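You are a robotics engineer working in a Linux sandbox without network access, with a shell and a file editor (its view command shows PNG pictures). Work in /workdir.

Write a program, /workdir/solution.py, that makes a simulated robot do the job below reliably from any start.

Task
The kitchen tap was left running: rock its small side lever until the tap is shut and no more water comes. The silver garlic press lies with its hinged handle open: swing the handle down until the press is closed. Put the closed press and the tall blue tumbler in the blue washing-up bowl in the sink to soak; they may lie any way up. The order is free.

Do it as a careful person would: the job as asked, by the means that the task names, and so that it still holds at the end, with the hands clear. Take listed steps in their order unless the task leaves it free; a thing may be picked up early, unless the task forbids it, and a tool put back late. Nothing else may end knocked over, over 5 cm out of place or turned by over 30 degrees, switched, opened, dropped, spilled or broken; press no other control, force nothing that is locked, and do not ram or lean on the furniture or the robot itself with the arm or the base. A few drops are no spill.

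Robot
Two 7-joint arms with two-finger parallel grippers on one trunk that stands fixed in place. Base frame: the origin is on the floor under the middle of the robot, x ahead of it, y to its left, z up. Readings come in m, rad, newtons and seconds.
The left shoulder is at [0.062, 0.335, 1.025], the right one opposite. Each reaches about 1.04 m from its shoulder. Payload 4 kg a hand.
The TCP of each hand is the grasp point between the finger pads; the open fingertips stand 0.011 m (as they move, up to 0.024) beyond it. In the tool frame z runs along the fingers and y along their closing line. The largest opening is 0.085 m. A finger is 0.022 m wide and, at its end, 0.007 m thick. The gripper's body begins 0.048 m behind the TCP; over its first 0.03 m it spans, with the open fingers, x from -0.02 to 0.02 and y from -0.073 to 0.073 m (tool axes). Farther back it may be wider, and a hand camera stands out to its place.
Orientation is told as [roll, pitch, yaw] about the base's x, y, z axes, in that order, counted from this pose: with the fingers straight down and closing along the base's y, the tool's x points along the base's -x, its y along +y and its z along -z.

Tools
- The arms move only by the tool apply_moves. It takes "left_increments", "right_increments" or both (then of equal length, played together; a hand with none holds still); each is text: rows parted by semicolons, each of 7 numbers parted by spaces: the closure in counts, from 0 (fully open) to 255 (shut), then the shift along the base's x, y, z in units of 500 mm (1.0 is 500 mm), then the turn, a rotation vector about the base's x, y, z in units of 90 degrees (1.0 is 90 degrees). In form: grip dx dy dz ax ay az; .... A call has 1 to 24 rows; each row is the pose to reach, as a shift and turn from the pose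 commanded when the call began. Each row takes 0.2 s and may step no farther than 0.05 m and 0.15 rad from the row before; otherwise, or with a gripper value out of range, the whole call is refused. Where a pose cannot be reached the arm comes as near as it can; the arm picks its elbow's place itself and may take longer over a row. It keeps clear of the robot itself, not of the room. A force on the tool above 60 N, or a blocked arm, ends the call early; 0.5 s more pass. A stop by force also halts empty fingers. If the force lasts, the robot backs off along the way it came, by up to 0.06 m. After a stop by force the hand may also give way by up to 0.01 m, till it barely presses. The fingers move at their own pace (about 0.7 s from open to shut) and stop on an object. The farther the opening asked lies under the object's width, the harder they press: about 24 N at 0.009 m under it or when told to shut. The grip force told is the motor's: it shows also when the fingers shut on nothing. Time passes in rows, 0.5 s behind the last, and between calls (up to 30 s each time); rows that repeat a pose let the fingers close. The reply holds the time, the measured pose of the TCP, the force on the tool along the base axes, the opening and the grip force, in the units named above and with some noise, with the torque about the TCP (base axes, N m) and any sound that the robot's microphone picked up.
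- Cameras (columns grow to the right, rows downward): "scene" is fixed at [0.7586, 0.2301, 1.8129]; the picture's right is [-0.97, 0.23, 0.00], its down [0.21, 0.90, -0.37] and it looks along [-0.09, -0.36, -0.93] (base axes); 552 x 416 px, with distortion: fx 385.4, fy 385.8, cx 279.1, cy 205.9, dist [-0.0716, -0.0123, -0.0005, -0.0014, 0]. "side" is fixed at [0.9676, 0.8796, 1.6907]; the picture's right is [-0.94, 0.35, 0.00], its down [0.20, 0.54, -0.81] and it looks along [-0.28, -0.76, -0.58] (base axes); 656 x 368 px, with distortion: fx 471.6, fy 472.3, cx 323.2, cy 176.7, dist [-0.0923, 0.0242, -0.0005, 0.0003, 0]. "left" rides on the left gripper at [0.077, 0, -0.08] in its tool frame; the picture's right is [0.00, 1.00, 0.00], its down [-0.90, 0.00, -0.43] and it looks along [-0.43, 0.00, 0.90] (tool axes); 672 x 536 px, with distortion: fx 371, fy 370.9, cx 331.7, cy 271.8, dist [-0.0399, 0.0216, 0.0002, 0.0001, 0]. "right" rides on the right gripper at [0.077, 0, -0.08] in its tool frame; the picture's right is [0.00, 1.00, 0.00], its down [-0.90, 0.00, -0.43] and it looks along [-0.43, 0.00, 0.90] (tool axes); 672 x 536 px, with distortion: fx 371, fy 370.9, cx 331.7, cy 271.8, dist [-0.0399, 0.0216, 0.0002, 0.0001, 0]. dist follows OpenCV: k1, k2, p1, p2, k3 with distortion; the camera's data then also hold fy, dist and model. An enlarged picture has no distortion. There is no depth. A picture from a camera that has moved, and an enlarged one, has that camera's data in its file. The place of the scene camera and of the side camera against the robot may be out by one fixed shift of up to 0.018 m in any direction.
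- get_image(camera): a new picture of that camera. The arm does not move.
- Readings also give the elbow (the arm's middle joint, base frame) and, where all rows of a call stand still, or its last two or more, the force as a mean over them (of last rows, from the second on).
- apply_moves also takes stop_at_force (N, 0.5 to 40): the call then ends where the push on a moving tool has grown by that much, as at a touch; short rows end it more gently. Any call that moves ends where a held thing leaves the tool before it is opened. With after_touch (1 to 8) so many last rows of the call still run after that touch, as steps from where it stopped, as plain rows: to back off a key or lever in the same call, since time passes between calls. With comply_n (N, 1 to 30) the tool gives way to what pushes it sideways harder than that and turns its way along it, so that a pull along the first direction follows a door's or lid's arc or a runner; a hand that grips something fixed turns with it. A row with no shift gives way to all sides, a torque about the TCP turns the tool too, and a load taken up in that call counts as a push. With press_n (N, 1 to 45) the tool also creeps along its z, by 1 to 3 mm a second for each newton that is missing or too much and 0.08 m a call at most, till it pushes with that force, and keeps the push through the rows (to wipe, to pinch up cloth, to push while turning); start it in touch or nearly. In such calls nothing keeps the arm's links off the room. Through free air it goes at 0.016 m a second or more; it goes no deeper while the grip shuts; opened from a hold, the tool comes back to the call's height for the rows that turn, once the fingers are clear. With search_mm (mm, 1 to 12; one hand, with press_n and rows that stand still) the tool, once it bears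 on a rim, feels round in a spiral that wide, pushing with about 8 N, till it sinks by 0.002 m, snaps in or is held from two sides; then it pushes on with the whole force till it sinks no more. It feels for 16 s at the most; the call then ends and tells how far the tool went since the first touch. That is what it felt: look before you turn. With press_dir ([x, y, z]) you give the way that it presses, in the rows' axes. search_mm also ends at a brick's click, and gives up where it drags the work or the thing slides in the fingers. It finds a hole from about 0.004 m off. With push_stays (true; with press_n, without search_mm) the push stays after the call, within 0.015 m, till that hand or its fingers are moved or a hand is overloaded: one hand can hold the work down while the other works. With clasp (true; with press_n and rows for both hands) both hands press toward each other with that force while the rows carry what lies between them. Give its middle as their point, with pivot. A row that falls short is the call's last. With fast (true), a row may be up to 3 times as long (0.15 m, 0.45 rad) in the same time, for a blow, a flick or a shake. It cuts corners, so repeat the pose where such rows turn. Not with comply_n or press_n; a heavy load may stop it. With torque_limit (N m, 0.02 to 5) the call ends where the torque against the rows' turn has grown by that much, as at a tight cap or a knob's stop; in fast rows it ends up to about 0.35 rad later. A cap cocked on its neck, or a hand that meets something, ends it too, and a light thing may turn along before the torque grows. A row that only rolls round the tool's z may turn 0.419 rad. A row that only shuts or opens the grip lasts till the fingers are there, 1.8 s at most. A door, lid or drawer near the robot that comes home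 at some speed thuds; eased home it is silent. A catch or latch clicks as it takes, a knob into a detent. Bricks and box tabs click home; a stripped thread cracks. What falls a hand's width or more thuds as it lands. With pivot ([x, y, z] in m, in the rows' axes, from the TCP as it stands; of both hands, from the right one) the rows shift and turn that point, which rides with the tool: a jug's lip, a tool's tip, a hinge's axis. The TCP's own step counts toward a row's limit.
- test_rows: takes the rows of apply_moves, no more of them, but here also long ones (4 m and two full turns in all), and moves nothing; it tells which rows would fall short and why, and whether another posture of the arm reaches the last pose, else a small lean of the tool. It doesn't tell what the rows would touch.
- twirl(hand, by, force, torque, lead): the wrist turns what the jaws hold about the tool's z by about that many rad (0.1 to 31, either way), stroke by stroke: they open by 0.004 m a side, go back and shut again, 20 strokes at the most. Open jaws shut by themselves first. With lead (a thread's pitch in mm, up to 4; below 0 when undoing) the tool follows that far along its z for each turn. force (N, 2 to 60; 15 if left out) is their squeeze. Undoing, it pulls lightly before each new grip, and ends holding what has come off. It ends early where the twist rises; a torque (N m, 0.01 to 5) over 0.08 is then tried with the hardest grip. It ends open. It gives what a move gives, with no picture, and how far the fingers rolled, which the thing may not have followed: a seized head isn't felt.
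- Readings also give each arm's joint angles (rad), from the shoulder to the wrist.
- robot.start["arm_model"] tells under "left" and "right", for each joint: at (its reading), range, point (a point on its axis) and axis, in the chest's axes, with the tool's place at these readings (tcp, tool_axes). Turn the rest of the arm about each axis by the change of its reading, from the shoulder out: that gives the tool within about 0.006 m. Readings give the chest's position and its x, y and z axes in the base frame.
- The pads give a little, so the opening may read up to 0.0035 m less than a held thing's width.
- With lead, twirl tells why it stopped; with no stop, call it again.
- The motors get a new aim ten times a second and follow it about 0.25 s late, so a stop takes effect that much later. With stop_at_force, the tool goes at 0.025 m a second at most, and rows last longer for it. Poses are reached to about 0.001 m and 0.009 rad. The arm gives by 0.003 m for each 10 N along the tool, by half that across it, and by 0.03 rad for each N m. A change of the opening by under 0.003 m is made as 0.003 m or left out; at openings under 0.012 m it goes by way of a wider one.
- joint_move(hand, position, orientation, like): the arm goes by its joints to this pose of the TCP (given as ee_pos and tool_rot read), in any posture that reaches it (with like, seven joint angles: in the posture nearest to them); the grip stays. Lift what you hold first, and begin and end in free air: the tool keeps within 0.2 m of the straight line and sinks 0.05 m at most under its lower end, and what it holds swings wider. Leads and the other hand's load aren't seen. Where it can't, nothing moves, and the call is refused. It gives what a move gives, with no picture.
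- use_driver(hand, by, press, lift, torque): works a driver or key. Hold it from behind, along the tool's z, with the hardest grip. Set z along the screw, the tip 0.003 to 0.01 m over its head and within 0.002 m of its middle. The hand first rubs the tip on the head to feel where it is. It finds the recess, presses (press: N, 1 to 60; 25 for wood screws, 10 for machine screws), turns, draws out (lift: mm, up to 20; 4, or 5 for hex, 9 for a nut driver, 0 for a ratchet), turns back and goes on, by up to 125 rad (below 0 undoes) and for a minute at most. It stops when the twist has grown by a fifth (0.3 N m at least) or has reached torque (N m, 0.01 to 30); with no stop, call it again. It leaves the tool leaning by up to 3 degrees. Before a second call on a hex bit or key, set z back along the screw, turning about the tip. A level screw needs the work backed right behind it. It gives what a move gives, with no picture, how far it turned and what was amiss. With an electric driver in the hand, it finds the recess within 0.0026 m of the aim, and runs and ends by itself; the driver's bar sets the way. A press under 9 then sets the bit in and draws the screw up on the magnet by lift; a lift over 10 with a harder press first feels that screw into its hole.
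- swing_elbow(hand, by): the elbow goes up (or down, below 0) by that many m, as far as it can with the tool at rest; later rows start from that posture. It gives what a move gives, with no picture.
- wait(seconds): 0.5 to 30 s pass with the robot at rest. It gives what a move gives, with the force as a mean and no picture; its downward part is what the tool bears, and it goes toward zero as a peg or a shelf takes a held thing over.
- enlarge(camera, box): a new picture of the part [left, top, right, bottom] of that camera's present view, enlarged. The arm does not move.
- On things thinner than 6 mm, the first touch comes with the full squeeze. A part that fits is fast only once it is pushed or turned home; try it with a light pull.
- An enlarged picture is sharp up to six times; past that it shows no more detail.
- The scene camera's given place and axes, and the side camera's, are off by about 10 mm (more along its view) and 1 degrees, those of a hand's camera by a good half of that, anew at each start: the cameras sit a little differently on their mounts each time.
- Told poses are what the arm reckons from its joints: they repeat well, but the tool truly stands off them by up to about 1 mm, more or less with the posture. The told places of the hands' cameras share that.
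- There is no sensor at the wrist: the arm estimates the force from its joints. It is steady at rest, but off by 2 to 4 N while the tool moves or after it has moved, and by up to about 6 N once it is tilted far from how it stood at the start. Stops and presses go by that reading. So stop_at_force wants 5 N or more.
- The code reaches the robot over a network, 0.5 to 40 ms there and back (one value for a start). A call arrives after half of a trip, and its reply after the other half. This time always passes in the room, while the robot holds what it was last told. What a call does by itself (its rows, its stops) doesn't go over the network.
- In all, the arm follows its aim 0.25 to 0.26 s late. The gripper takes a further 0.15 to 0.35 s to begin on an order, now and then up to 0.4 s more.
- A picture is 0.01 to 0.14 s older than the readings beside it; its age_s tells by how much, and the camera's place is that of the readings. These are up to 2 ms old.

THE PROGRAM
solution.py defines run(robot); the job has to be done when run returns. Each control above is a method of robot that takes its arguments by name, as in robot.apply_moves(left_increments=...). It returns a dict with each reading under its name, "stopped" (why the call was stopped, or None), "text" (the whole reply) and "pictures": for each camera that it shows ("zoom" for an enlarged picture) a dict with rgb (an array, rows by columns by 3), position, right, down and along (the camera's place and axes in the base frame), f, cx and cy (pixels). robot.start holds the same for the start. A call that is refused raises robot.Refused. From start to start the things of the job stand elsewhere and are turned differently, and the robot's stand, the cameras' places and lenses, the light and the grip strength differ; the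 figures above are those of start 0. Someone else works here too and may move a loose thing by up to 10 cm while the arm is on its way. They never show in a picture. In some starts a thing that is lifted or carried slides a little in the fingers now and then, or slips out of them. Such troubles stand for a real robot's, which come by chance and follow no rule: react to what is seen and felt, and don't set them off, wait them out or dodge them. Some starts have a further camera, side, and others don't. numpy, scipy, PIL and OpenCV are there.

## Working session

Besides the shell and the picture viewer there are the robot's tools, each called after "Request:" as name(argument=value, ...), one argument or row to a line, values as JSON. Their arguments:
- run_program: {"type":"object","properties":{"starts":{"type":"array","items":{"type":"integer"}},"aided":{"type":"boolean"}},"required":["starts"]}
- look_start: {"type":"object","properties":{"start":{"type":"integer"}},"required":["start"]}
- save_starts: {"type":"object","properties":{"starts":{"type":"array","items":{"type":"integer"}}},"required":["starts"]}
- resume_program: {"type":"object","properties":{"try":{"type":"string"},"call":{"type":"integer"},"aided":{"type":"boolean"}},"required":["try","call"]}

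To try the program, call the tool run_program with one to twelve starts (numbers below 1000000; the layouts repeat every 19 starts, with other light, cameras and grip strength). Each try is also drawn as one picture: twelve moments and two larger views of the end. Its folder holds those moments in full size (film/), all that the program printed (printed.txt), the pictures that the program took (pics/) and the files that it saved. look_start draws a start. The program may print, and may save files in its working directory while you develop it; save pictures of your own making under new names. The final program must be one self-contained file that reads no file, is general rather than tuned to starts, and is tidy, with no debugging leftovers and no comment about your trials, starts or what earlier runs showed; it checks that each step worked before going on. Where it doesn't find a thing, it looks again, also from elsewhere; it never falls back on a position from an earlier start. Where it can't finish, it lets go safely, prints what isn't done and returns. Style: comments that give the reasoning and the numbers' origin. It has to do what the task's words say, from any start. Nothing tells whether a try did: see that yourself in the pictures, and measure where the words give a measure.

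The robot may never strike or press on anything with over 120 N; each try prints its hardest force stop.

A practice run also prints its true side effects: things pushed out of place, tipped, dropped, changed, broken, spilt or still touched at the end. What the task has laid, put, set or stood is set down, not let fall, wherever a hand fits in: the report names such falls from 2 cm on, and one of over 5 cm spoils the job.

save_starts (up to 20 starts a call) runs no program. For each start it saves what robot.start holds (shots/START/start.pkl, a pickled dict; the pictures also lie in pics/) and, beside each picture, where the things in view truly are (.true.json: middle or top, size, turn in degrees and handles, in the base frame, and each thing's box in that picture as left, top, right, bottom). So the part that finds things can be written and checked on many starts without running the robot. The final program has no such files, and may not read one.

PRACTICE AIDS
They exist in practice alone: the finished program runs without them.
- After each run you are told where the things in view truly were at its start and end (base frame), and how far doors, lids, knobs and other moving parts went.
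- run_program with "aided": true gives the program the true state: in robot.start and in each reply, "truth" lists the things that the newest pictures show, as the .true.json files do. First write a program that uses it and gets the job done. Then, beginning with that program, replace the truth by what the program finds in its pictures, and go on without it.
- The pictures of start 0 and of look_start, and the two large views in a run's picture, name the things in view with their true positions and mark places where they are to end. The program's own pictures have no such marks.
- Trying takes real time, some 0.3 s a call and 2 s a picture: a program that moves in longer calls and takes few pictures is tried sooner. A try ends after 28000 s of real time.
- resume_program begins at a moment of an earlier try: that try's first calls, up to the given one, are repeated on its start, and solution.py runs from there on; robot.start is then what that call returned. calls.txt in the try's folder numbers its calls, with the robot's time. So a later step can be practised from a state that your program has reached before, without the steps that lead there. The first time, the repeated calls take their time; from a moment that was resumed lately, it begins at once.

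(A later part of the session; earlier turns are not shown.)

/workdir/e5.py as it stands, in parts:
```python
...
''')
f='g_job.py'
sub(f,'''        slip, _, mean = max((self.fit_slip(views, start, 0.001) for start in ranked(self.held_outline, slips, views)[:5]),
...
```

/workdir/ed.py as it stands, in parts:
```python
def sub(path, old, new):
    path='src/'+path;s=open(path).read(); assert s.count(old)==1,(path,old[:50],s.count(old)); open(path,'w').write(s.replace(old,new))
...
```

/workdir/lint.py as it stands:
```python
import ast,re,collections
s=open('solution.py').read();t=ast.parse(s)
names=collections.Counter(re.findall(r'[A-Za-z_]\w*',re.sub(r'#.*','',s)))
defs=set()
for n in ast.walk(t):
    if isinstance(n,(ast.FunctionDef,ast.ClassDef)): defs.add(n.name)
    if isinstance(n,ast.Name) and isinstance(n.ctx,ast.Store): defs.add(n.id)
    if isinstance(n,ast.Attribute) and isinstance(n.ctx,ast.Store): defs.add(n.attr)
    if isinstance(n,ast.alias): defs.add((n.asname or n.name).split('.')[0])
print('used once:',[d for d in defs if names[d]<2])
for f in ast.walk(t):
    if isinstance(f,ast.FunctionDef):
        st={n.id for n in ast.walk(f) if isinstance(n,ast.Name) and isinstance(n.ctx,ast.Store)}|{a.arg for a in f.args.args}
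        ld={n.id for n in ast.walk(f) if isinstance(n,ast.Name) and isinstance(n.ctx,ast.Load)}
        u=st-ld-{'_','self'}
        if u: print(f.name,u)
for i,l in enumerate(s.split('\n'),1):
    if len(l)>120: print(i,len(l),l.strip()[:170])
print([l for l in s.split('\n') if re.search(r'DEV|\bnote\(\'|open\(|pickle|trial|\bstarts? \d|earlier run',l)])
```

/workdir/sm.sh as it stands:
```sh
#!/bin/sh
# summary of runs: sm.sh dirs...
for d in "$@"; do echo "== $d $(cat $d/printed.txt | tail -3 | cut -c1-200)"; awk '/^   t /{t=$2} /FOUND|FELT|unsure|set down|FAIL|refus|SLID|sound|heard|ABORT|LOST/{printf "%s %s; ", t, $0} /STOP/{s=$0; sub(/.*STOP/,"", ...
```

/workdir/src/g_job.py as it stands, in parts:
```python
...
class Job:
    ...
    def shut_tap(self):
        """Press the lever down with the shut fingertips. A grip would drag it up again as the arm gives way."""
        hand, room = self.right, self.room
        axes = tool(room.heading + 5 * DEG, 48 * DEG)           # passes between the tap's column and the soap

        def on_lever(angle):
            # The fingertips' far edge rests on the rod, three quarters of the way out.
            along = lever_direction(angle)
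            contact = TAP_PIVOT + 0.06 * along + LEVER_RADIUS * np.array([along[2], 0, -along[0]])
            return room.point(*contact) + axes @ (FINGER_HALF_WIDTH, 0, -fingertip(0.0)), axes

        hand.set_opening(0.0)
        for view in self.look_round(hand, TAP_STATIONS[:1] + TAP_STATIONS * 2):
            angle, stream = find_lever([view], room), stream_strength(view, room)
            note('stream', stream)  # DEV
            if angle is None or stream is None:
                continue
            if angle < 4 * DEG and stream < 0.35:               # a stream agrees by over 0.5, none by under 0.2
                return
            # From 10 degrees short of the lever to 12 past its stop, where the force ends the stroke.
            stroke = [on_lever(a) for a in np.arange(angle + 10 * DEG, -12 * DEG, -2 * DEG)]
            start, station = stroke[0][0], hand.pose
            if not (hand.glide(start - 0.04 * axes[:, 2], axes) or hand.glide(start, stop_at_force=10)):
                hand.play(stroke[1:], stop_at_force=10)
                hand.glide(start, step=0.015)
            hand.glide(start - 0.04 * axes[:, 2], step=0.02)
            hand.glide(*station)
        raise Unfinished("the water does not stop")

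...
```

Request:
run_program(
  starts=[3001,3002,3003,3004,3005,3006,3007,3008,3009,3010,3011,3012],
)

```text
start 3001: the program ran to its end; ended at 386 s after 158 calls; force stops 0; side effects: none; picture: runs/032_start3001/film.png
truly, at the start (base frame, m): kitchen tap middle [0.948, -0.201, 0.965], turned to 14.0 degrees (shut 0.0, open 40.0); garlic press handle middle [0.648, -0.295, 0.987], turned to 59.5 degrees (shut 0.0, open 115.0); garlic press middle [0.652, -0.347, 0.916], turned 4.0 degrees; washing-up bowl middle [0.785, -0.035, 0.798], turned 180.0 degrees; tall tumbler middle [0.562, 0.149, 1.003], turned 88.0 degrees
truly, at the end (base frame, m): kitchen tap middle [0.942, -0.201, 0.958], turned to -0.0 degrees (shut 0.0, open 40.0); garlic press handle middle [0.768, -0.041, 0.764], turned to -0.0 degrees (shut 0.0, open 115.0); garlic press middle [0.78, -0.036, 0.751], turned 112.0 degrees; washing-up bowl middle [0.785, -0.035, 0.798], turned 180.0 degrees; tall tumbler middle [0.782, -0.035, 0.803], turned 170.0 degrees; floral tea towel middle [0.585, -0.622, 1.213], its own corners [[0.584, -0.635, 1.485], [0.655, -0.652, 1.194], [0.596, -0.624, 0.989], [0.491, -0.656, 1.106]], 11% lying open; small pot holder middle [0.576, -0.644, 1.361], its own corners [[0.575, -0.645, 1.424], [0.522, -0.629, 1.361], [0.577, -0.641, 1.301], [0.631, -0.642, 1.363]], 34% lying open; mug middle [0.717, 0.38, 0.952], turned 140.0 degrees
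truly, parts that move: kitchen tap turns from 0 (shut) to 40 (open) degrees: 14 at the start, -0 to 14 on the way, -0 at the end; garlic press handle turns from 0 (shut) to 115 (open) degrees: 59.5 at the start, -0 to 59.5 on the way, -0 at the end; hand soap bottle pump slides from 0 (shut) to 14 (open) mm: -0 at the start, -0 to -0 on the way, -0 at the end; dish soap bottle pump slides from 0 (shut) to 14 (open) mm: -0 at the start, -0 to -0 on the way, -0 at the end

start 3002: the program ran to its end; ended at 383 s after 152 calls; force stops 0; side effects: none; picture: runs/032_start3002/film.png
truly, at the start (base frame, m): kitchen tap middle [0.948, -0.101, 0.965], turned to 14.0 degrees (shut 0.0, open 40.0); garlic press handle middle [0.587, -0.249, 0.988], turned to 59.9 degrees (shut 0.0, open 115.0); garlic press middle [0.549, -0.285, 0.916], turned -47.0 degrees; washing-up bowl middle [0.785, 0.065, 0.798], turned -180.0 degrees; tall tumbler middle [0.548, 0.212, 1.003], turned 176.0 degrees; floral tea towel middle [0.585, -0.521, 1.213], its own corners [[0.584, -0.535, 1.485], [0.655, -0.552, 1.194], [0.596, -0.524, 0.989], [0.491, -0.556, 1.106]], 11% lying open
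truly, at the end (base frame, m): kitchen tap middle [0.942, -0.101, 0.958], turned to -0.0 degrees (shut 0.0, open 40.0); garlic press handle middle [0.793, 0.071, 0.764], turned to -0.0 degrees (shut 0.0, open 115.0); garlic press middle [0.781, 0.065, 0.751], turned -61.0 degrees; washing-up bowl middle [0.785, 0.065, 0.798], turned -180.0 degrees; tall tumbler middle [0.782, 0.066, 0.803], turned -7.0 degrees; floral tea towel middle [0.585, -0.521, 1.213], its own corners [[0.584, -0.535, 1.485], [0.655, -0.552, 1.194], [0.596, -0.524, 0.989], [0.491, -0.556, 1.106]], 11% lying open; mug middle [0.717, 0.481, 0.952], turned 140.0 degrees; pot holder middle [0.769, -0.531, 1.402], its own corners [[0.77, -0.535, 1.487], [0.708, -0.506, 1.397], [0.772, -0.547, 1.323], [0.821, -0.492, 1.397]], 40% lying open; sponge middle [0.798, -0.381, 1.008]
truly, parts that move: kitchen tap turns from 0 (shut) to 40 (open) degrees: 14 at the start, -0 to 14 on the way, -0 at the end; garlic press handle turns from 0 (shut) to 115 (open) degrees: 59.9 at the start, -0 to 59.9 on the way, -0 at the end; hand soap bottle pump slides from 0 (shut) to 14 (open) mm: -0 at the start, -0 to -0 on the way, -0 at the end; dish soap bottle pump slides from 0 (shut) to 14 (open) mm: -0 at the start, -0 to -0 on the way, -0 at the end

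start 3003: the program ran to its end; ended at 507 s after 201 calls; force stops 0; side effects: none; picture: runs/032_start3003/film.png
truly, at the start (base frame, m): kitchen tap middle [0.948, -0.301, 0.965], turned to 14.0 degrees (shut 0.0, open 40.0); garlic press handle middle [0.51, -0.301, 0.988], turned to 59.9 degrees (shut 0.0, open 115.0); garlic press middle [0.523, -0.25, 0.916], turned 166.0 degrees; washing-up bowl middle [0.785, -0.135, 0.798], turned 180.0 degrees; tall tumbler middle [0.546, 0.213, 1.003], turned 35.0 degrees
truly, at the end (base frame, m): kitchen tap middle [0.942, -0.301, 0.958], turned to -0.0 degrees (shut 0.0, open 40.0); garlic press handle middle [0.772, -0.139, 0.764], turned to -0.0 degrees (shut 0.0, open 115.0); garlic press middle [0.785, -0.135, 0.751], turned 105.0 degrees; washing-up bowl middle [0.785, -0.135, 0.798], turned 180.0 degrees; tall tumbler middle [0.77, -0.13, 0.802], turned 163.0 degrees; floral tea towel middle [0.584, -0.722, 1.213], its own corners [[0.584, -0.735, 1.485], [0.654, -0.752, 1.194], [0.595, -0.724, 0.989], [0.491, -0.756, 1.106]], 11% lying open; mug middle [0.717, 0.28, 0.952], turned 140.0 degrees
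truly, parts that move: kitchen tap turns from 0 (shut) to 40 (open) degrees: 14 at the start, -0 to 14 on the way, -0 at the end; garlic press handle turns from 0 (shut) to 115 (open) degrees: 59.9 at the start, -0 to 59.9 on the way, -0 at the end; hand soap bottle pump slides from 0 (shut) to 14 (open) mm: -0 at the start, -0 to -0 on the way, -0 at the end; dish soap bottle pump slides from 0 (shut) to 14 (open) mm: -0 at the start, -0 to -0 on the way, -0 at the end; sink cupboard door turns from 0 (shut) to 95 (open) degrees: 0 at the start, 0 to 0 on the way, 0 at the end

start 3004: the program ran to its end; ended at 398 s after 165 calls; force stops 0; side effects: none; picture: runs/032_start3004/film.png
truly, at the start (base frame, m): kitchen tap middle [0.948, -0.201, 0.965], turned to 14.0 degrees (shut 0.0, open 40.0); garlic press handle middle [0.551, -0.496, 0.988], turned to 59.9 degrees (shut 0.0, open 115.0); garlic press middle [0.586, -0.457, 0.916], turned 138.0 degrees; washing-up bowl middle [0.785, -0.035, 0.798], turned 180.0 degrees; tall tumbler middle [0.526, 0.313, 1.003], turned -28.0 degrees
truly, at the end (base frame, m): kitchen tap middle [0.942, -0.201, 0.958], turned to -0.0 degrees (shut 0.0, open 40.0); garlic press handle middle [0.795, -0.035, 0.764], turned to -0.0 degrees (shut 0.0, open 115.0); garlic press middle [0.783, -0.04, 0.751], turned -68.0 degrees; washing-up bowl middle [0.785, -0.035, 0.798], turned 180.0 degrees; tall tumbler middle [0.785, -0.037, 0.801], turned 163.0 degrees; floral tea towel middle [0.585, -0.622, 1.213], its own corners [[0.584, -0.635, 1.485], [0.655, -0.652, 1.194], [0.596, -0.624, 0.989], [0.491, -0.656, 1.106]], 11% lying open; small pot holder middle [0.576, -0.644, 1.361],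 its own corners [[0.575, -0.645, 1.424], [0.522, -0.629, 1.361], [0.577, -0.641, 1.301], [0.631, -0.642, 1.363]], 34% lying open; mug middle [0.717, 0.38, 0.952], turned 140.0 degrees
truly, parts that move: kitchen tap turns from 0 (shut) to 40 (open) degrees: 14 at the start, -0 to 14 on the way, -0 at the end; garlic press handle turns from 0 (shut) to 115 (open) degrees: 59.9 at the start, -0 to 59.9 on the way, -0 at the end; hand soap bottle pump slides from 0 (shut) to 14 (open) mm: -0 at the start, -0 to -0 on the way, -0 at the end; dish soap bottle pump slides from 0 (shut) to 14 (open) mm: -0 at the start, -0 to -0 on the way, -0 at the end

start 3005: the program ran to its end; ended at 388 s after 160 calls; force stops 0; side effects: none; picture: runs/032_start3005/film.png
truly, at the start (base frame, m): kitchen tap middle [0.948, -0.151, 0.965], turned to 14.0 degrees (shut 0.0, open 40.0); garlic press handle middle [0.509, -0.284, 0.988], turned to 59.9 degrees (shut 0.0, open 115.0); garlic press middle [0.521, -0.233, 0.916], turned 168.0 degrees; washing-up bowl middle [0.785, 0.015, 0.798], turned 180.0 degrees; tall tumbler middle [0.539, 0.53, 1.003], turned 50.0 degrees
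truly, at the end (base frame, m): kitchen tap middle [0.942, -0.151, 0.958], turned to -0.0 degrees (shut 0.0, open 40.0); garlic press handle middle [0.773, 0.008, 0.764], turned to -0.0 degrees (shut 0.0, open 115.0); garlic press middle [0.785, 0.014, 0.751], turned 116.0 degrees; washing-up bowl middle [0.785, 0.015, 0.798], turned 180.0 degrees; tall tumbler middle [0.767, 0.03, 0.802], turned -32.0 degrees; floral tea towel middle [0.585, -0.572, 1.213], its own corners [[0.584, -0.585, 1.485], [0.655, -0.602, 1.194], [0.596, -0.574, 0.989], [0.491, -0.606, 1.106]], 11% lying open; mug middle [0.717, 0.43, 0.952], turned 140.0 degrees; sponge middle [0.798, -0.432, 1.008]
truly, parts that move: kitchen tap turns from 0 (shut) to 40 (open) degrees: 14 at the start, -0 to 14 on the way, -0 at the end; garlic press handle turns from 0 (shut) to 115 (open) degrees: 59.9 at the start, -0 to 59.9 on the way, -0 at the end; hand soap bottle pump slides from 0 (shut) to 14 (open) mm: -0 at the start, -0 to -0 on the way, -0 at the end; dish soap bottle pump slides from 0 (shut) to 14 (open) mm: -0 at the start, -0 to -0 on the way, -0 at the end

start 3006: the program ran to its end; ended at 374 s after 156 calls; force stops 0; side effects: none; picture: runs/032_start3006/film.png
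truly, at the start (base frame, m): kitchen tap middle [0.948, -0.101, 0.965], turned to 14.0 degrees (shut 0.0, open 40.0); garlic press handle middle [0.502, -0.214, 0.988], turned to 59.9 degrees (shut 0.0, open 115.0); garlic press middle [0.52, -0.264, 0.916], turned 20.0 degrees; washing-up bowl middle [0.785, 0.065, 0.798], turned 180.0 degrees; tall tumbler middle [0.547, 0.134, 1.003], turned -108.0 degrees; floral tea towel middle [0.585, -0.522, 1.213], its own corners [[0.584, -0.535, 1.485], [0.655, -0.552, 1.194], [0.596, -0.524, 0.989], [0.491, -0.556, 1.106]], 11% lying open
truly, at the end (base frame, m): kitchen tap middle [0.942, -0.101, 0.958], turned to -0.0 degrees (shut 0.0, open 40.0); garlic press handle middle [0.771, 0.059, 0.764], turned to -0.0 degrees (shut 0.0, open 115.0); garlic press middle [0.782, 0.065, 0.751], turned 118.0 degrees; washing-up bowl middle [0.785, 0.065, 0.798], turned 180.0 degrees; tall tumbler middle [0.784, 0.066, 0.802], turned -4.0 degrees; floral tea towel middle [0.585, -0.522, 1.213], its own corners [[0.584, -0.535, 1.485], [0.655, -0.552, 1.194], [0.596, -0.524, 0.989], [0.491, -0.556, 1.106]], 11% lying open; small pot holder middle [0.576, -0.544, 1.361], its own corners [[0.575, -0.545, 1.424], [0.522, -0.529, 1.361], [0.577, -0.541, 1.301], [0.631, -0.542, 1.363]], 34% lying open; mug middle [0.717, 0.48, 0.952], turned 140.0 degrees; pot holder middle [0.769, -0.532, 1.402], its own corners [[0.769, -0.535, 1.487], [0.708, -0.506, 1.397], [0.772, -0.548, 1.323], [0.821, -0.493, 1.397]], 40% lying open; sponge middle [0.798, -0.382, 1.008]
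truly, parts that move: kitchen tap turns from 0 (shut) to 40 (open) degrees: 14 at the start, -0 to 14 on the way, -0 at the end; garlic press handle turns from 0 (shut) to 115 (open) degrees: 59.9 at the start, -0 to 59.9 on the way, -0 at the end; hand soap bottle pump slides from 0 (shut) to 14 (open) mm: -0 at the start, -0 to -0 on the way, -0 at the end; dish soap bottle pump slides from 0 (shut) to 14 (open) mm: -0 at the start, -0 to -0 on the way, -0 at the end

start 3007: the program ran to its end; ended at 375 s after 156 calls; force stops 0; side effects: none; picture: runs/032_start3007/film.png
truly, at the start (base frame, m): kitchen tap middle [0.948, -0.101, 0.965], turned to 14.0 degrees (shut 0.0, open 40.0); garlic press handle middle [0.641, -0.381, 0.988], turned to 59.9 degrees (shut 0.0, open 115.0); garlic press middle [0.589, -0.375, 0.916], turned -97.0 degrees; washing-up bowl middle [0.785, 0.065, 0.798], turned 180.0 degrees; tall tumbler middle [0.544, 0.227, 1.003], turned -164.0 degrees; floral tea towel middle [0.585, -0.522, 1.213], its own corners [[0.584, -0.535, 1.485], [0.655, -0.552, 1.194], [0.596, -0.524, 0.989], [0.491, -0.556, 1.106]], 11% lying open; small pot holder middle [0.576, -0.544, 1.361], its own corners [[0.575, -0.545, 1.424], [0.522, -0.529, 1.361], [0.577, -0.541, 1.301], [0.631, -0.542, 1.363]], 34% lying open
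truly, at the end (base frame, m): kitchen tap middle [0.942, -0.101, 0.958], turned to -0.0 degrees (shut 0.0, open 40.0); garlic press handle middle [0.795, 0.068, 0.764], turned to -0.0 degrees (shut 0.0, open 115.0); garlic press middle [0.784, 0.062, 0.751], turned -62.0 degrees; washing-up bowl middle [0.785, 0.065, 0.798], turned 180.0 degrees; tall tumbler middle [0.768, 0.067, 0.803], turned -6.0 degrees; floral tea towel middle [0.585, -0.522, 1.213], its own corners [[0.584, -0.535, 1.485], [0.655, -0.552, 1.194], [0.596, -0.524, 0.989], [0.491, -0.556, 1.106]], 11% lying open; small pot holder middle [0.576, -0.544, 1.361], its own corners [[0.575, -0.545, 1.424], [0.522, -0.529, 1.361], [0.577, -0.541, 1.301], [0.631, -0.542, 1.363]], 34% lying open; mug middle [0.717, 0.48, 0.952], turned 140.0 degrees; pot holder middle [0.769, -0.532, 1.402], its own corners [[0.769, -0.535, 1.487], [0.708, -0.506, 1.397], [0.772, -0.548, 1.323], [0.821, -0.493, 1.397]], 40% lying open; sponge middle [0.798, -0.382, 1.008]
truly, parts that move: kitchen tap turns from 0 (shut) to 40 (open) degrees: 14 at the start, -0 to 14 on the way, -0 at the end; garlic press handle turns from 0 (shut) to 115 (open) degrees: 59.9 at the start, -0 to 59.9 on the way, -0 at the end; hand soap bottle pump slides from 0 (shut) to 14 (open) mm: -0 at the start, -0 to -0 on the way, -0 at the end; dish soap bottle pump slides from 0 (shut) to 14 (open) mm: -0 at the start, -0 to -0 on the way, -0 at the end

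start 3008: the program ran to its end; ended at 532 s after 202 calls; force stops 0; side effects: none; picture: runs/032_start3008/film.png
truly, at the start (base frame, m): kitchen tap middle [0.948, -0.201, 0.965], turned to 14.0 degrees (shut 0.0, open 40.0); garlic press handle middle [0.601, -0.471, 0.988], turned to 59.9 degrees (shut 0.0, open 115.0); garlic press middle [0.597, -0.418, 0.916], turned -176.0 degrees; washing-up bowl middle [0.785, -0.035, 0.798], turned 180.0 degrees; tall tumbler middle [0.516, 0.442, 1.003], turned 132.0 degrees; floral tea towel middle [0.585, -0.621, 1.213], its own corners [[0.584, -0.635, 1.485], [0.655, -0.652, 1.194], [0.596, -0.624, 0.989], [0.491, -0.656, 1.106]], 11% lying open; small pot holder middle [0.576, -0.643, 1.361], its own corners [[0.575, -0.645, 1.424], [0.522, -0.629, 1.361], [0.577, -0.641, 1.301], [0.632, -0.642, 1.363]], 34% lying open; sponge middle [0.798, -0.481, 1.008]
truly, at the end (base frame, m): kitchen tap middle [0.942, -0.201, 0.958], turned to -0.0 degrees (shut 0.0, open 40.0); garlic press handle middle [0.795, -0.033, 0.764], turned to -0.0 degrees (shut 0.0, open 115.0); garlic press middle [0.783, -0.038, 0.751], turned -68.0 degrees; washing-up bowl middle [0.785, -0.035, 0.798], turned 180.0 degrees; tall tumbler middle [0.776, -0.034, 0.803], turned 169.0 degrees; floral tea towel middle [0.585, -0.621, 1.213], its own corners [[0.584, -0.635, 1.485], [0.655, -0.652, 1.194], [0.596, -0.624, 0.989], [0.491, -0.656, 1.106]], 11% lying open; small pot holder middle [0.576, -0.643, 1.361], its own corners [[0.575, -0.645, 1.424], [0.522, -0.629, 1.361], [0.577, -0.641, 1.301], [0.632, -0.642, 1.363]], 34% lying open; mug middle [0.717, 0.381, 0.952], turned 140.0 degrees
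truly, parts that move: kitchen tap turns from 0 (shut) to 40 (open) degrees: 14 at the start, -0 to 14 on the way, -0 at the end; garlic press handle turns from 0 (shut) to 115 (open) degrees: 59.9 at the start, -0 to 59.9 on the way, -0 at the end; hand soap bottle pump slides from 0 (shut) to 14 (open) mm: -0 at the start, -0 to -0 on the way, -0 at the end; dish soap bottle pump slides from 0 (shut) to 14 (open) mm: -0 at the start, -0 to -0 on the way, -0 at the end

start 3009: the program ran to its end; ended at 399 s after 163 calls; force stops 0; side effects: none; picture: runs/032_start3009/film.png
truly, at the start (base frame, m): kitchen tap middle [0.948, -0.201, 0.965], turned to 14.0 degrees (shut 0.0, open 40.0); garlic press handle middle [0.601, -0.328, 0.988], turned to 59.9 degrees (shut 0.0, open 115.0); garlic press middle [0.554, -0.352, 0.916], turned -63.0 degrees; washing-up bowl middle [0.785, -0.035, 0.798], turned 180.0 degrees; tall tumbler middle [0.518, 0.466, 1.003], turned -11.0 degrees; floral tea towel middle [0.585, -0.622, 1.213], its own corners [[0.584, -0.635, 1.485], [0.655, -0.652, 1.194], [0.596, -0.624, 0.989], [0.491, -0.656, 1.106]], 11% lying open
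truly, at the end (base frame, m): kitchen tap middle [0.942, -0.201, 0.958], turned to -0.0 degrees (shut 0.0, open 40.0); garlic press handle middle [0.803, -0.031, 0.764], turned to -0.0 degrees (shut 0.0, open 115.0); garlic press middle [0.79, -0.036, 0.751], turned -68.0 degrees; washing-up bowl middle [0.785, -0.035, 0.798], turned 180.0 degrees; tall tumbler middle [0.783, -0.03, 0.802], turned -29.0 degrees; floral tea towel middle [0.585, -0.622, 1.213], its own corners [[0.584, -0.635, 1.485], [0.655, -0.652, 1.194], [0.596, -0.624, 0.989], [0.491, -0.656, 1.106]], 11% lying open; mug middle [0.717, 0.38, 0.952], turned 140.0 degrees
truly, parts that move: kitchen tap turns from 0 (shut) to 40 (open) degrees: 14 at the start, -0 to 14 on the way, -0 at the end; garlic press handle turns from 0 (shut) to 115 (open) degrees: 59.9 at the start, -0 to 59.9 on the way, -0 at the end; hand soap bottle pump slides from 0 (shut) to 14 (open) mm: -0 at the start, -0 to -0 on the way, -0 at the end; dish soap bottle pump slides from 0 (shut) to 14 (open) mm: -0 at the start, -0 to -0 on the way, -0 at the end

start 3010: the program ran to its end; ended at 388 s after 154 calls; force stops 0; side effects: none; picture: runs/032_start3010/film.png
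truly, at the start (base frame, m): kitchen tap middle [0.948, -0.101, 0.965], turned to 14.0 degrees (shut 0.0, open 40.0); garlic press handle middle [0.515, -0.291, 0.988], turned to 59.9 degrees (shut 0.0, open 115.0); garlic press middle [0.517, -0.238, 0.916], turned 178.0 degrees; washing-up bowl middle [0.785, 0.065, 0.798], turned 180.0 degrees; tall tumbler middle [0.561, 0.135, 1.003], turned -71.0 degrees; floral tea towel middle [0.585, -0.522, 1.213], its own corners [[0.584, -0.535, 1.485], [0.655, -0.552, 1.194], [0.596, -0.524, 0.989], [0.491, -0.556, 1.106]], 11% lying open; small pot holder middle [0.576, -0.544, 1.361], its own corners [[0.575, -0.545, 1.424], [0.522, -0.529, 1.361], [0.577, -0.541, 1.301], [0.631, -0.542, 1.363]], 34% lying open
truly, at the end (base frame, m): kitchen tap middle [0.942, -0.101, 0.958], turned to -0.0 degrees (shut 0.0, open 40.0); garlic press handle middle [0.774, 0.057, 0.764], turned to -0.0 degrees (shut 0.0, open 115.0); garlic press middle [0.785, 0.063, 0.751], turned 118.0 degrees; washing-up bowl middle [0.785, 0.065, 0.798], turned 180.0 degrees; tall tumbler middle [0.768, 0.067, 0.803], turned -5.0 degrees; floral tea towel middle [0.585, -0.522, 1.213], its own corners [[0.584, -0.535, 1.485], [0.655, -0.552, 1.194], [0.596, -0.524, 0.989], [0.491, -0.556, 1.106]], 11% lying open; small pot holder middle [0.576, -0.544, 1.361], its own corners [[0.575, -0.545, 1.424], [0.522, -0.529, 1.361], [0.577, -0.541, 1.301], [0.631, -0.542, 1.363]], 34% lying open; mug middle [0.717, 0.48, 0.952], turned 140.0 degrees; pot holder middle [0.769, -0.532, 1.402], its own corners [[0.769, -0.535, 1.487], [0.708, -0.506, 1.397], [0.772, -0.548, 1.323], [0.821, -0.493, 1.397]], 40% lying open; sponge middle [0.798,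 -0.382, 1.008]
truly, parts that move: kitchen tap turns from 0 (shut) to 40 (open) degrees: 14 at the start, -0 to 14 on the way, -0 at the end; garlic press handle turns from 0 (shut) to 115 (open) degrees: 59.9 at the start, -0 to 59.9 on the way, -0 at the end; hand soap bottle pump slides from 0 (shut) to 14 (open) mm: -0 at the start, -0 to -0 on the way, -0 at the end; dish soap bottle pump slides from 0 (shut) to 14 (open) mm: -0 at the start, -0 to -0 on the way, -0 at the end

start 3011: the program ran to its end; ended at 441 s after 179 calls; force stops 0; side effects: none; picture: runs/032_start3011/film.png
truly, at the start (base frame, m): kitchen tap middle [0.948, -0.101, 0.965], turned to 14.0 degrees (shut 0.0, open 40.0); garlic press handle middle [0.562, -0.311, 0.988], turned to 59.9 degrees (shut 0.0, open 115.0); garlic press middle [0.54, -0.264, 0.916], turned -156.0 degrees; washing-up bowl middle [0.785, 0.065, 0.798], turned 180.0 degrees; tall tumbler middle [0.547, 0.558, 1.003], turned 146.0 degrees; floral tea towel middle [0.585, -0.522, 1.213], its own corners [[0.584, -0.535, 1.485], [0.655, -0.552, 1.194], [0.596, -0.524, 0.989], [0.491, -0.556, 1.106]], 11% lying open
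truly, at the end (base frame, m): kitchen tap middle [0.942, -0.101, 0.958], turned to -0.0 degrees (shut 0.0, open 40.0); garlic press handle middle [0.794, 0.068, 0.764], turned to -0.0 degrees (shut 0.0, open 115.0); garlic press middle [0.782, 0.062, 0.751], turned -62.0 degrees; washing-up bowl middle [0.785, 0.065, 0.798], turned 180.0 degrees; tall tumbler middle [0.773, 0.07, 0.803], turned 159.0 degrees; floral tea towel middle [0.585, -0.522, 1.213], its own corners [[0.584, -0.535, 1.485], [0.655, -0.552, 1.194], [0.596, -0.524, 0.989], [0.491, -0.556, 1.106]], 11% lying open; small pot holder middle [0.576, -0.544, 1.361], its own corners [[0.575, -0.545, 1.424], [0.522, -0.529, 1.361], [0.577, -0.541, 1.301], [0.631, -0.542, 1.363]], 34% lying open; mug middle [0.717, 0.48, 0.952], turned 140.0 degrees; sponge middle [0.798, -0.382, 1.008]
truly, parts that move: kitchen tap turns from 0 (shut) to 40 (open) degrees: 14 at the start, -0 to 14 on the way, -0 at the end; garlic press handle turns from 0 (shut) to 115 (open) degrees: 59.9 at the start, -0 to 59.9 on the way, -0 at the end; hand soap bottle pump slides from 0 (shut) to 14 (open) mm: -0 at the start, -0 to -0 on the way, -0 at the end; dish soap bottle pump slides from 0 (shut) to 14 (open) mm: -0 at the start, -0 to -0 on the way, -0 at the end

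start 3012: the program ran to its end; ended at 378 s after 159 calls; force stops 0; side effects: none; picture: runs/032_start3012/film.png
truly, at the start (base frame, m): kitchen tap middle [0.948, -0.101, 0.965], turned to 14.0 degrees (shut 0.0, open 40.0); garlic press handle middle [0.517, -0.189, 0.988], turned to 59.9 degrees (shut 0.0, open 115.0); garlic press middle [0.532, -0.139, 0.916], turned 163.0 degrees; washing-up bowl middle [0.785, 0.065, 0.798], turned 180.0 degrees; tall tumbler middle [0.559, 0.394, 1.003], turned 85.0 degrees; floral tea towel middle [0.585, -0.522, 1.213], its own corners [[0.584, -0.535, 1.485], [0.655, -0.552, 1.194], [0.596, -0.524, 0.989], [0.491, -0.556, 1.106]], 11% lying open
truly, at the end (base frame, m): kitchen tap middle [0.942, -0.101, 0.958], turned to -0.0 degrees (shut 0.0, open 40.0); garlic press handle middle [0.773, 0.056, 0.764], turned to -0.0 degrees (shut 0.0, open 115.0); garlic press middle [0.784, 0.062, 0.751], turned 119.0 degrees; washing-up bowl middle [0.785, 0.065, 0.798], turned 180.0 degrees; tall tumbler middle [0.789, 0.06, 0.803], turned -33.0 degrees; floral tea towel middle [0.585, -0.522, 1.213], its own corners [[0.584, -0.535, 1.485], [0.655, -0.552, 1.194], [0.596, -0.524, 0.989], [0.491, -0.556, 1.106]], 11% lying open; mug middle [0.717, 0.48, 0.952], turned 140.0 degrees; sponge middle [0.798, -0.382, 1.008]
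truly, parts that move: kitchen tap turns from 0 (shut) to 40 (open) degrees: 14 at the start, -0 to 14 on the way, -0 at the end; garlic press handle turns from 0 (shut) to 115 (open) degrees: 59.9 at the start, -0 to 59.9 on the way, -0 at the end; hand soap bottle pump slides from 0 (shut) to 14 (open) mm: -0 at the start, -0 to -0 on the way, -0 at the end
```

```bash
cd /workdir; md5sum solution.py final_v1.py; grep -c DEV solution.py; for d in runs/032_start*; do echo -n "${d##*start} "; awk '/^calib/{c=c" "substr($2,1,1)$NF} /^frame/{f=$NF} /^stream/{s=s sprintf(" %.2f",$2)} /^held/{h=h" "$2} /SLID/{h=h"S"} /unsure/{h=h"?"} /FAIL|refus/{x=x" !"$1} END{print "cal"c" | fr "f" | st"s" | held"h x}' $d/log.txt; done; ./sm.sh runs/032_start3003 runs/032_start3008 runs/032_start3011
```

```text
9922948d4036c5528bf99eb14b2d1317  solution.py
eeffc52363c77ef25a108eedb00c034e  final_v1.py
21
3001 cal r0.43 l0.52 | fr 0.92 | st 0.83 0.12 | held 0.67 0.74 0.57 0.74 0.64 0.9 0.79 0.66 0.86 0.81 0.79 0.78 0.76
3002 cal r0.38 l0.31 | fr 0.91 | st 0.76 0.07 | held 0.87 0.81 0.87 0.73 0.96 0.97 0.94 0.89 0.87 0.82 0.84
3003 cal r0.45 l0.58 | fr 1.02 | st 0.81 0.14 | held 0.94 0.95 0.94 0.91 0.97 0.99 1.0 0.98 0.79 0.78 0.81 0.78 0.75 0.78 !TRAVEL
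3004 cal r0.47 l0.56 | fr 0.9 | st 0.73 0.08 | held 0.62 0.64 0.62 0.64 0.68 0.64 0.71 0.85 0.9 0.82 0.82 0.81 0.82 0.84 0.82 0.8
3005 cal r0.46 l0.44 | fr 0.96 | st 0.79 0.14 | held 0.87 0.89 0.8 0.98 0.93 0.84 0.8 0.76 0.85 0.84 0.82 0.8 0.85
3006 cal r0.3 l0.38 | fr 0.94 | st 0.74 0.14 | held 0.84 0.81 0.79 0.9 0.89 0.95 0.94 0.93 0.83 0.81 0.84 0.84
3007 cal r0.38 l0.52 | fr 0.95 | st 0.75 0.12 | held 0.77 0.75 0.71 0.71 0.71 0.84 0.87 0.84 0.79 0.76 0.73 0.78
3008 cal r0.57 l0.48 | fr 1.0 | st 0.81 0.11 | held 0.61 0.59 0.61 0.69 0.71 0.66 0.79 0.89 0.8 0.73 0.69 0.72 0.75 0.76 0.72 0.77
3009 cal r0.5 l0.51 | fr 0.91 | st 0.79 0.09 | held 0.63 0.73 0.75 0.72 0.78 0.77 0.78 0.81 0.76 0.78 0.71 0.63 0.58 0.41S 0.84
3010 cal r0.4 l0.32 | fr 0.89 | st 0.77 0.07 | held 1.01 0.92 0.82 0.78 0.86 0.88 0.86 0.83 0.85 0.79 0.77
3011 cal r0.41 l0.38 | fr 0.96 | st 0.76 0.13 | held 0.72 0.67 0.65 0.81 0.7 0.87 0.75 0.79 0.14S 0.83 0.76 0.83 0.78 0.78 0.75 0.77
3012 cal r0.34 l1.09 l1.08 l1.12 | fr 0.99 | st 0.84 0.14 | held 0.88 0.87 0.89 0.89 0.9 0.92 0.74 0.76 0.8 0.81 0.78 0.78
== runs/032_start3003 
67.2 tumbler [0.546 0.213 1.003 ]; 86.0 r STOP F; 115.3 press [ 0.503 -0.330 0.924 1.332 1.052]; 143.8 r STOP F; 143.8 FELT True 0.010; 169.0 press [ 0.503 -0.329 0.924 1.331 0. ]; 201.0 r STOP stopped in row 3 (right hand): the held thing left the tool; the commanded pose is now the; 231.2 press [ 0.482 -0.222 0.924 0.351 0. ]; 259.9 r STOP F; 259.9 FELT True 0.013; 286.6 press [ 0.484 -0.222 0.924 0.355 0. ]; 340.4 r STOP F; 340.4 set down [-0.000 -0.000 0.000]; 364.1 press [ 0.705 -0.155 0.759 0.256 0.020]; 396.9 tumbler [0.546 0.213 1.003 ]; 476.5 l STOP F; 476.5 set down [-0.005 0.004 0.007]; 490.9 TRAVEL FAILED [ 0.648 -0.167 1.08 ]; 494.5 tumbler [ 0.772 -0.129 0.803 1.256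 1.611]; 
== runs/032_start3008 
69.8 tumbler [0.515 0.440 1.003 ]; 89.1 r STOP F; 117.0 press [ 0.602 -0.502 0.924 1.634 1.046]; 146.1 r STOP F; 146.1 FELT True 0.012; 172.8 press [ 0.603 -0.501 0.924 1.644 0.009]; 200.6 r STOP stopped in row 1 (right hand): the held thing left the tool; the commanded pose is now the; 231.9 press [ 0.628 -0.504 0.924 1.812 0.025]; 263.0 r STOP F; 263.0 FELT True 0.010; 293.1 press [ 0.629 -0.504 0.924 1.813 0.018]; 360.4 r STOP F; 360.4 set down [-0.002 -0.001 0.011]; 384.2 press [ 0.863 -0.006 0.759 -2.761 0.078]; 416.8 tumbler [0.515 0.440 1.003 ]; 499.7 l STOP F; 499.7 set down [-0.004 0.003 0.004]; 519.3 tumbler [ 0.776 -0.033 0.803 1.357 1.581]; 
== runs/032_start3011 
67.8 tumbler [0.548 0.557 1.003 ]; 88.8 r STOP F; 116.5 press [ 0.573 -0.339 0.924 1.999 1.045]; 148.4 r STOP F; 148.4 FELT True 0.010; 175.5 press [ 0.572 -0.339 0.924 1.999 0.000]; 220.5 press [ 0.641 -0.342 0.924 1.879 0. ]; 281.6 r STOP F; 281.6 set down [-0.003 -0.001 0.007]; 302.1 press [ 0.857 0.104 0.759 -2.643 0.028]; 330.6 tumbler [0.548 0.557 1.003 ]; 362.9 SLID [-7.341 0.834 -0.933] [ 0.898 -9.698 -0.732 ] 0.79; 408.3 l STOP F; 408.3 set down [-0.005 0.001 0.007]; 428.6 tumbler [0.773 0.070 0.803 4.373 1.541]; 
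```

```bash
cd /workdir; python3 - <<'E'
from ed import *
sub('g_job.py',"# a stream agrees by over 0.5, none by under 0.2","# a stream agrees by over 0.5, none by about 0.1")
E
./build.sh final; python3 lint.py; cp solution.py final_v2.py; md5sum solution.py; grep -c DEV solution.py; diff final_v1.py solution.py
```

```text
1638 solution.py
used once: []
sink_outline {'eye'}
bowl_outline {'eye'}
press_spread {'pose'}
tumbler_spread {'views'}
['    def is_open(self):', '            is_open = thing is self.press and thing.is_open()']
2fb1adadafeac47b523c65b8bac2fc22  solution.py
0
217c217
<     Returns None if the views share too little or still disagree.
---
>     Also returns by how much the views still disagree, which is infinite if they share too little.
245c245
<         return None
---
>         return np.zeros(6), np.inf
261c261
<     return mount if np.linalg.norm(misses(mount)) < 0.0015 else None
---
>     return mount, np.linalg.norm(misses(mount))
1305c1305,1307
<         views = []
---
>         # Depending on the posture, the tool stands up to 1 mm off its told place, so two slanting views may
>         # disagree by 3 or 4 mm. Wherever such errors show, further views are taken to average them out.
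>         views, mount, miss = [], hand.mount, np.inf
1308,1314c1310,1319
<             mount = calibrate([hand.first_view] + views, self.room.area(area)) if len(views) >= 3 else None
<             if mount is not None:
<                 hand.mount = mount
<                 for taken in views:
<                     taken.remount(mount)
<                 return views
<         raise Unfinished(f"the {hand.name} hand's camera could not be calibrated")
---
>             if len(views) >= 3:
>                 mount, miss = calibrate([hand.first_view] + views, self.room.area(area))
>             if miss < 0.001:
>                 break
>         if miss > 0.005:
>             raise Unfinished(f"the {hand.name} hand's camera could not be calibrated")
>         hand.mount = mount
>         for view in views:
>             view.remount(mount)
>         return views
1414c1419
<             if angle < 4 * DEG and stream < 0.35:               # a stream agrees by over 0.5, none by under 0.2
---
>             if angle < 4 * DEG and stream < 0.35:               # a stream agrees by over 0.5, none by about 0.1
```

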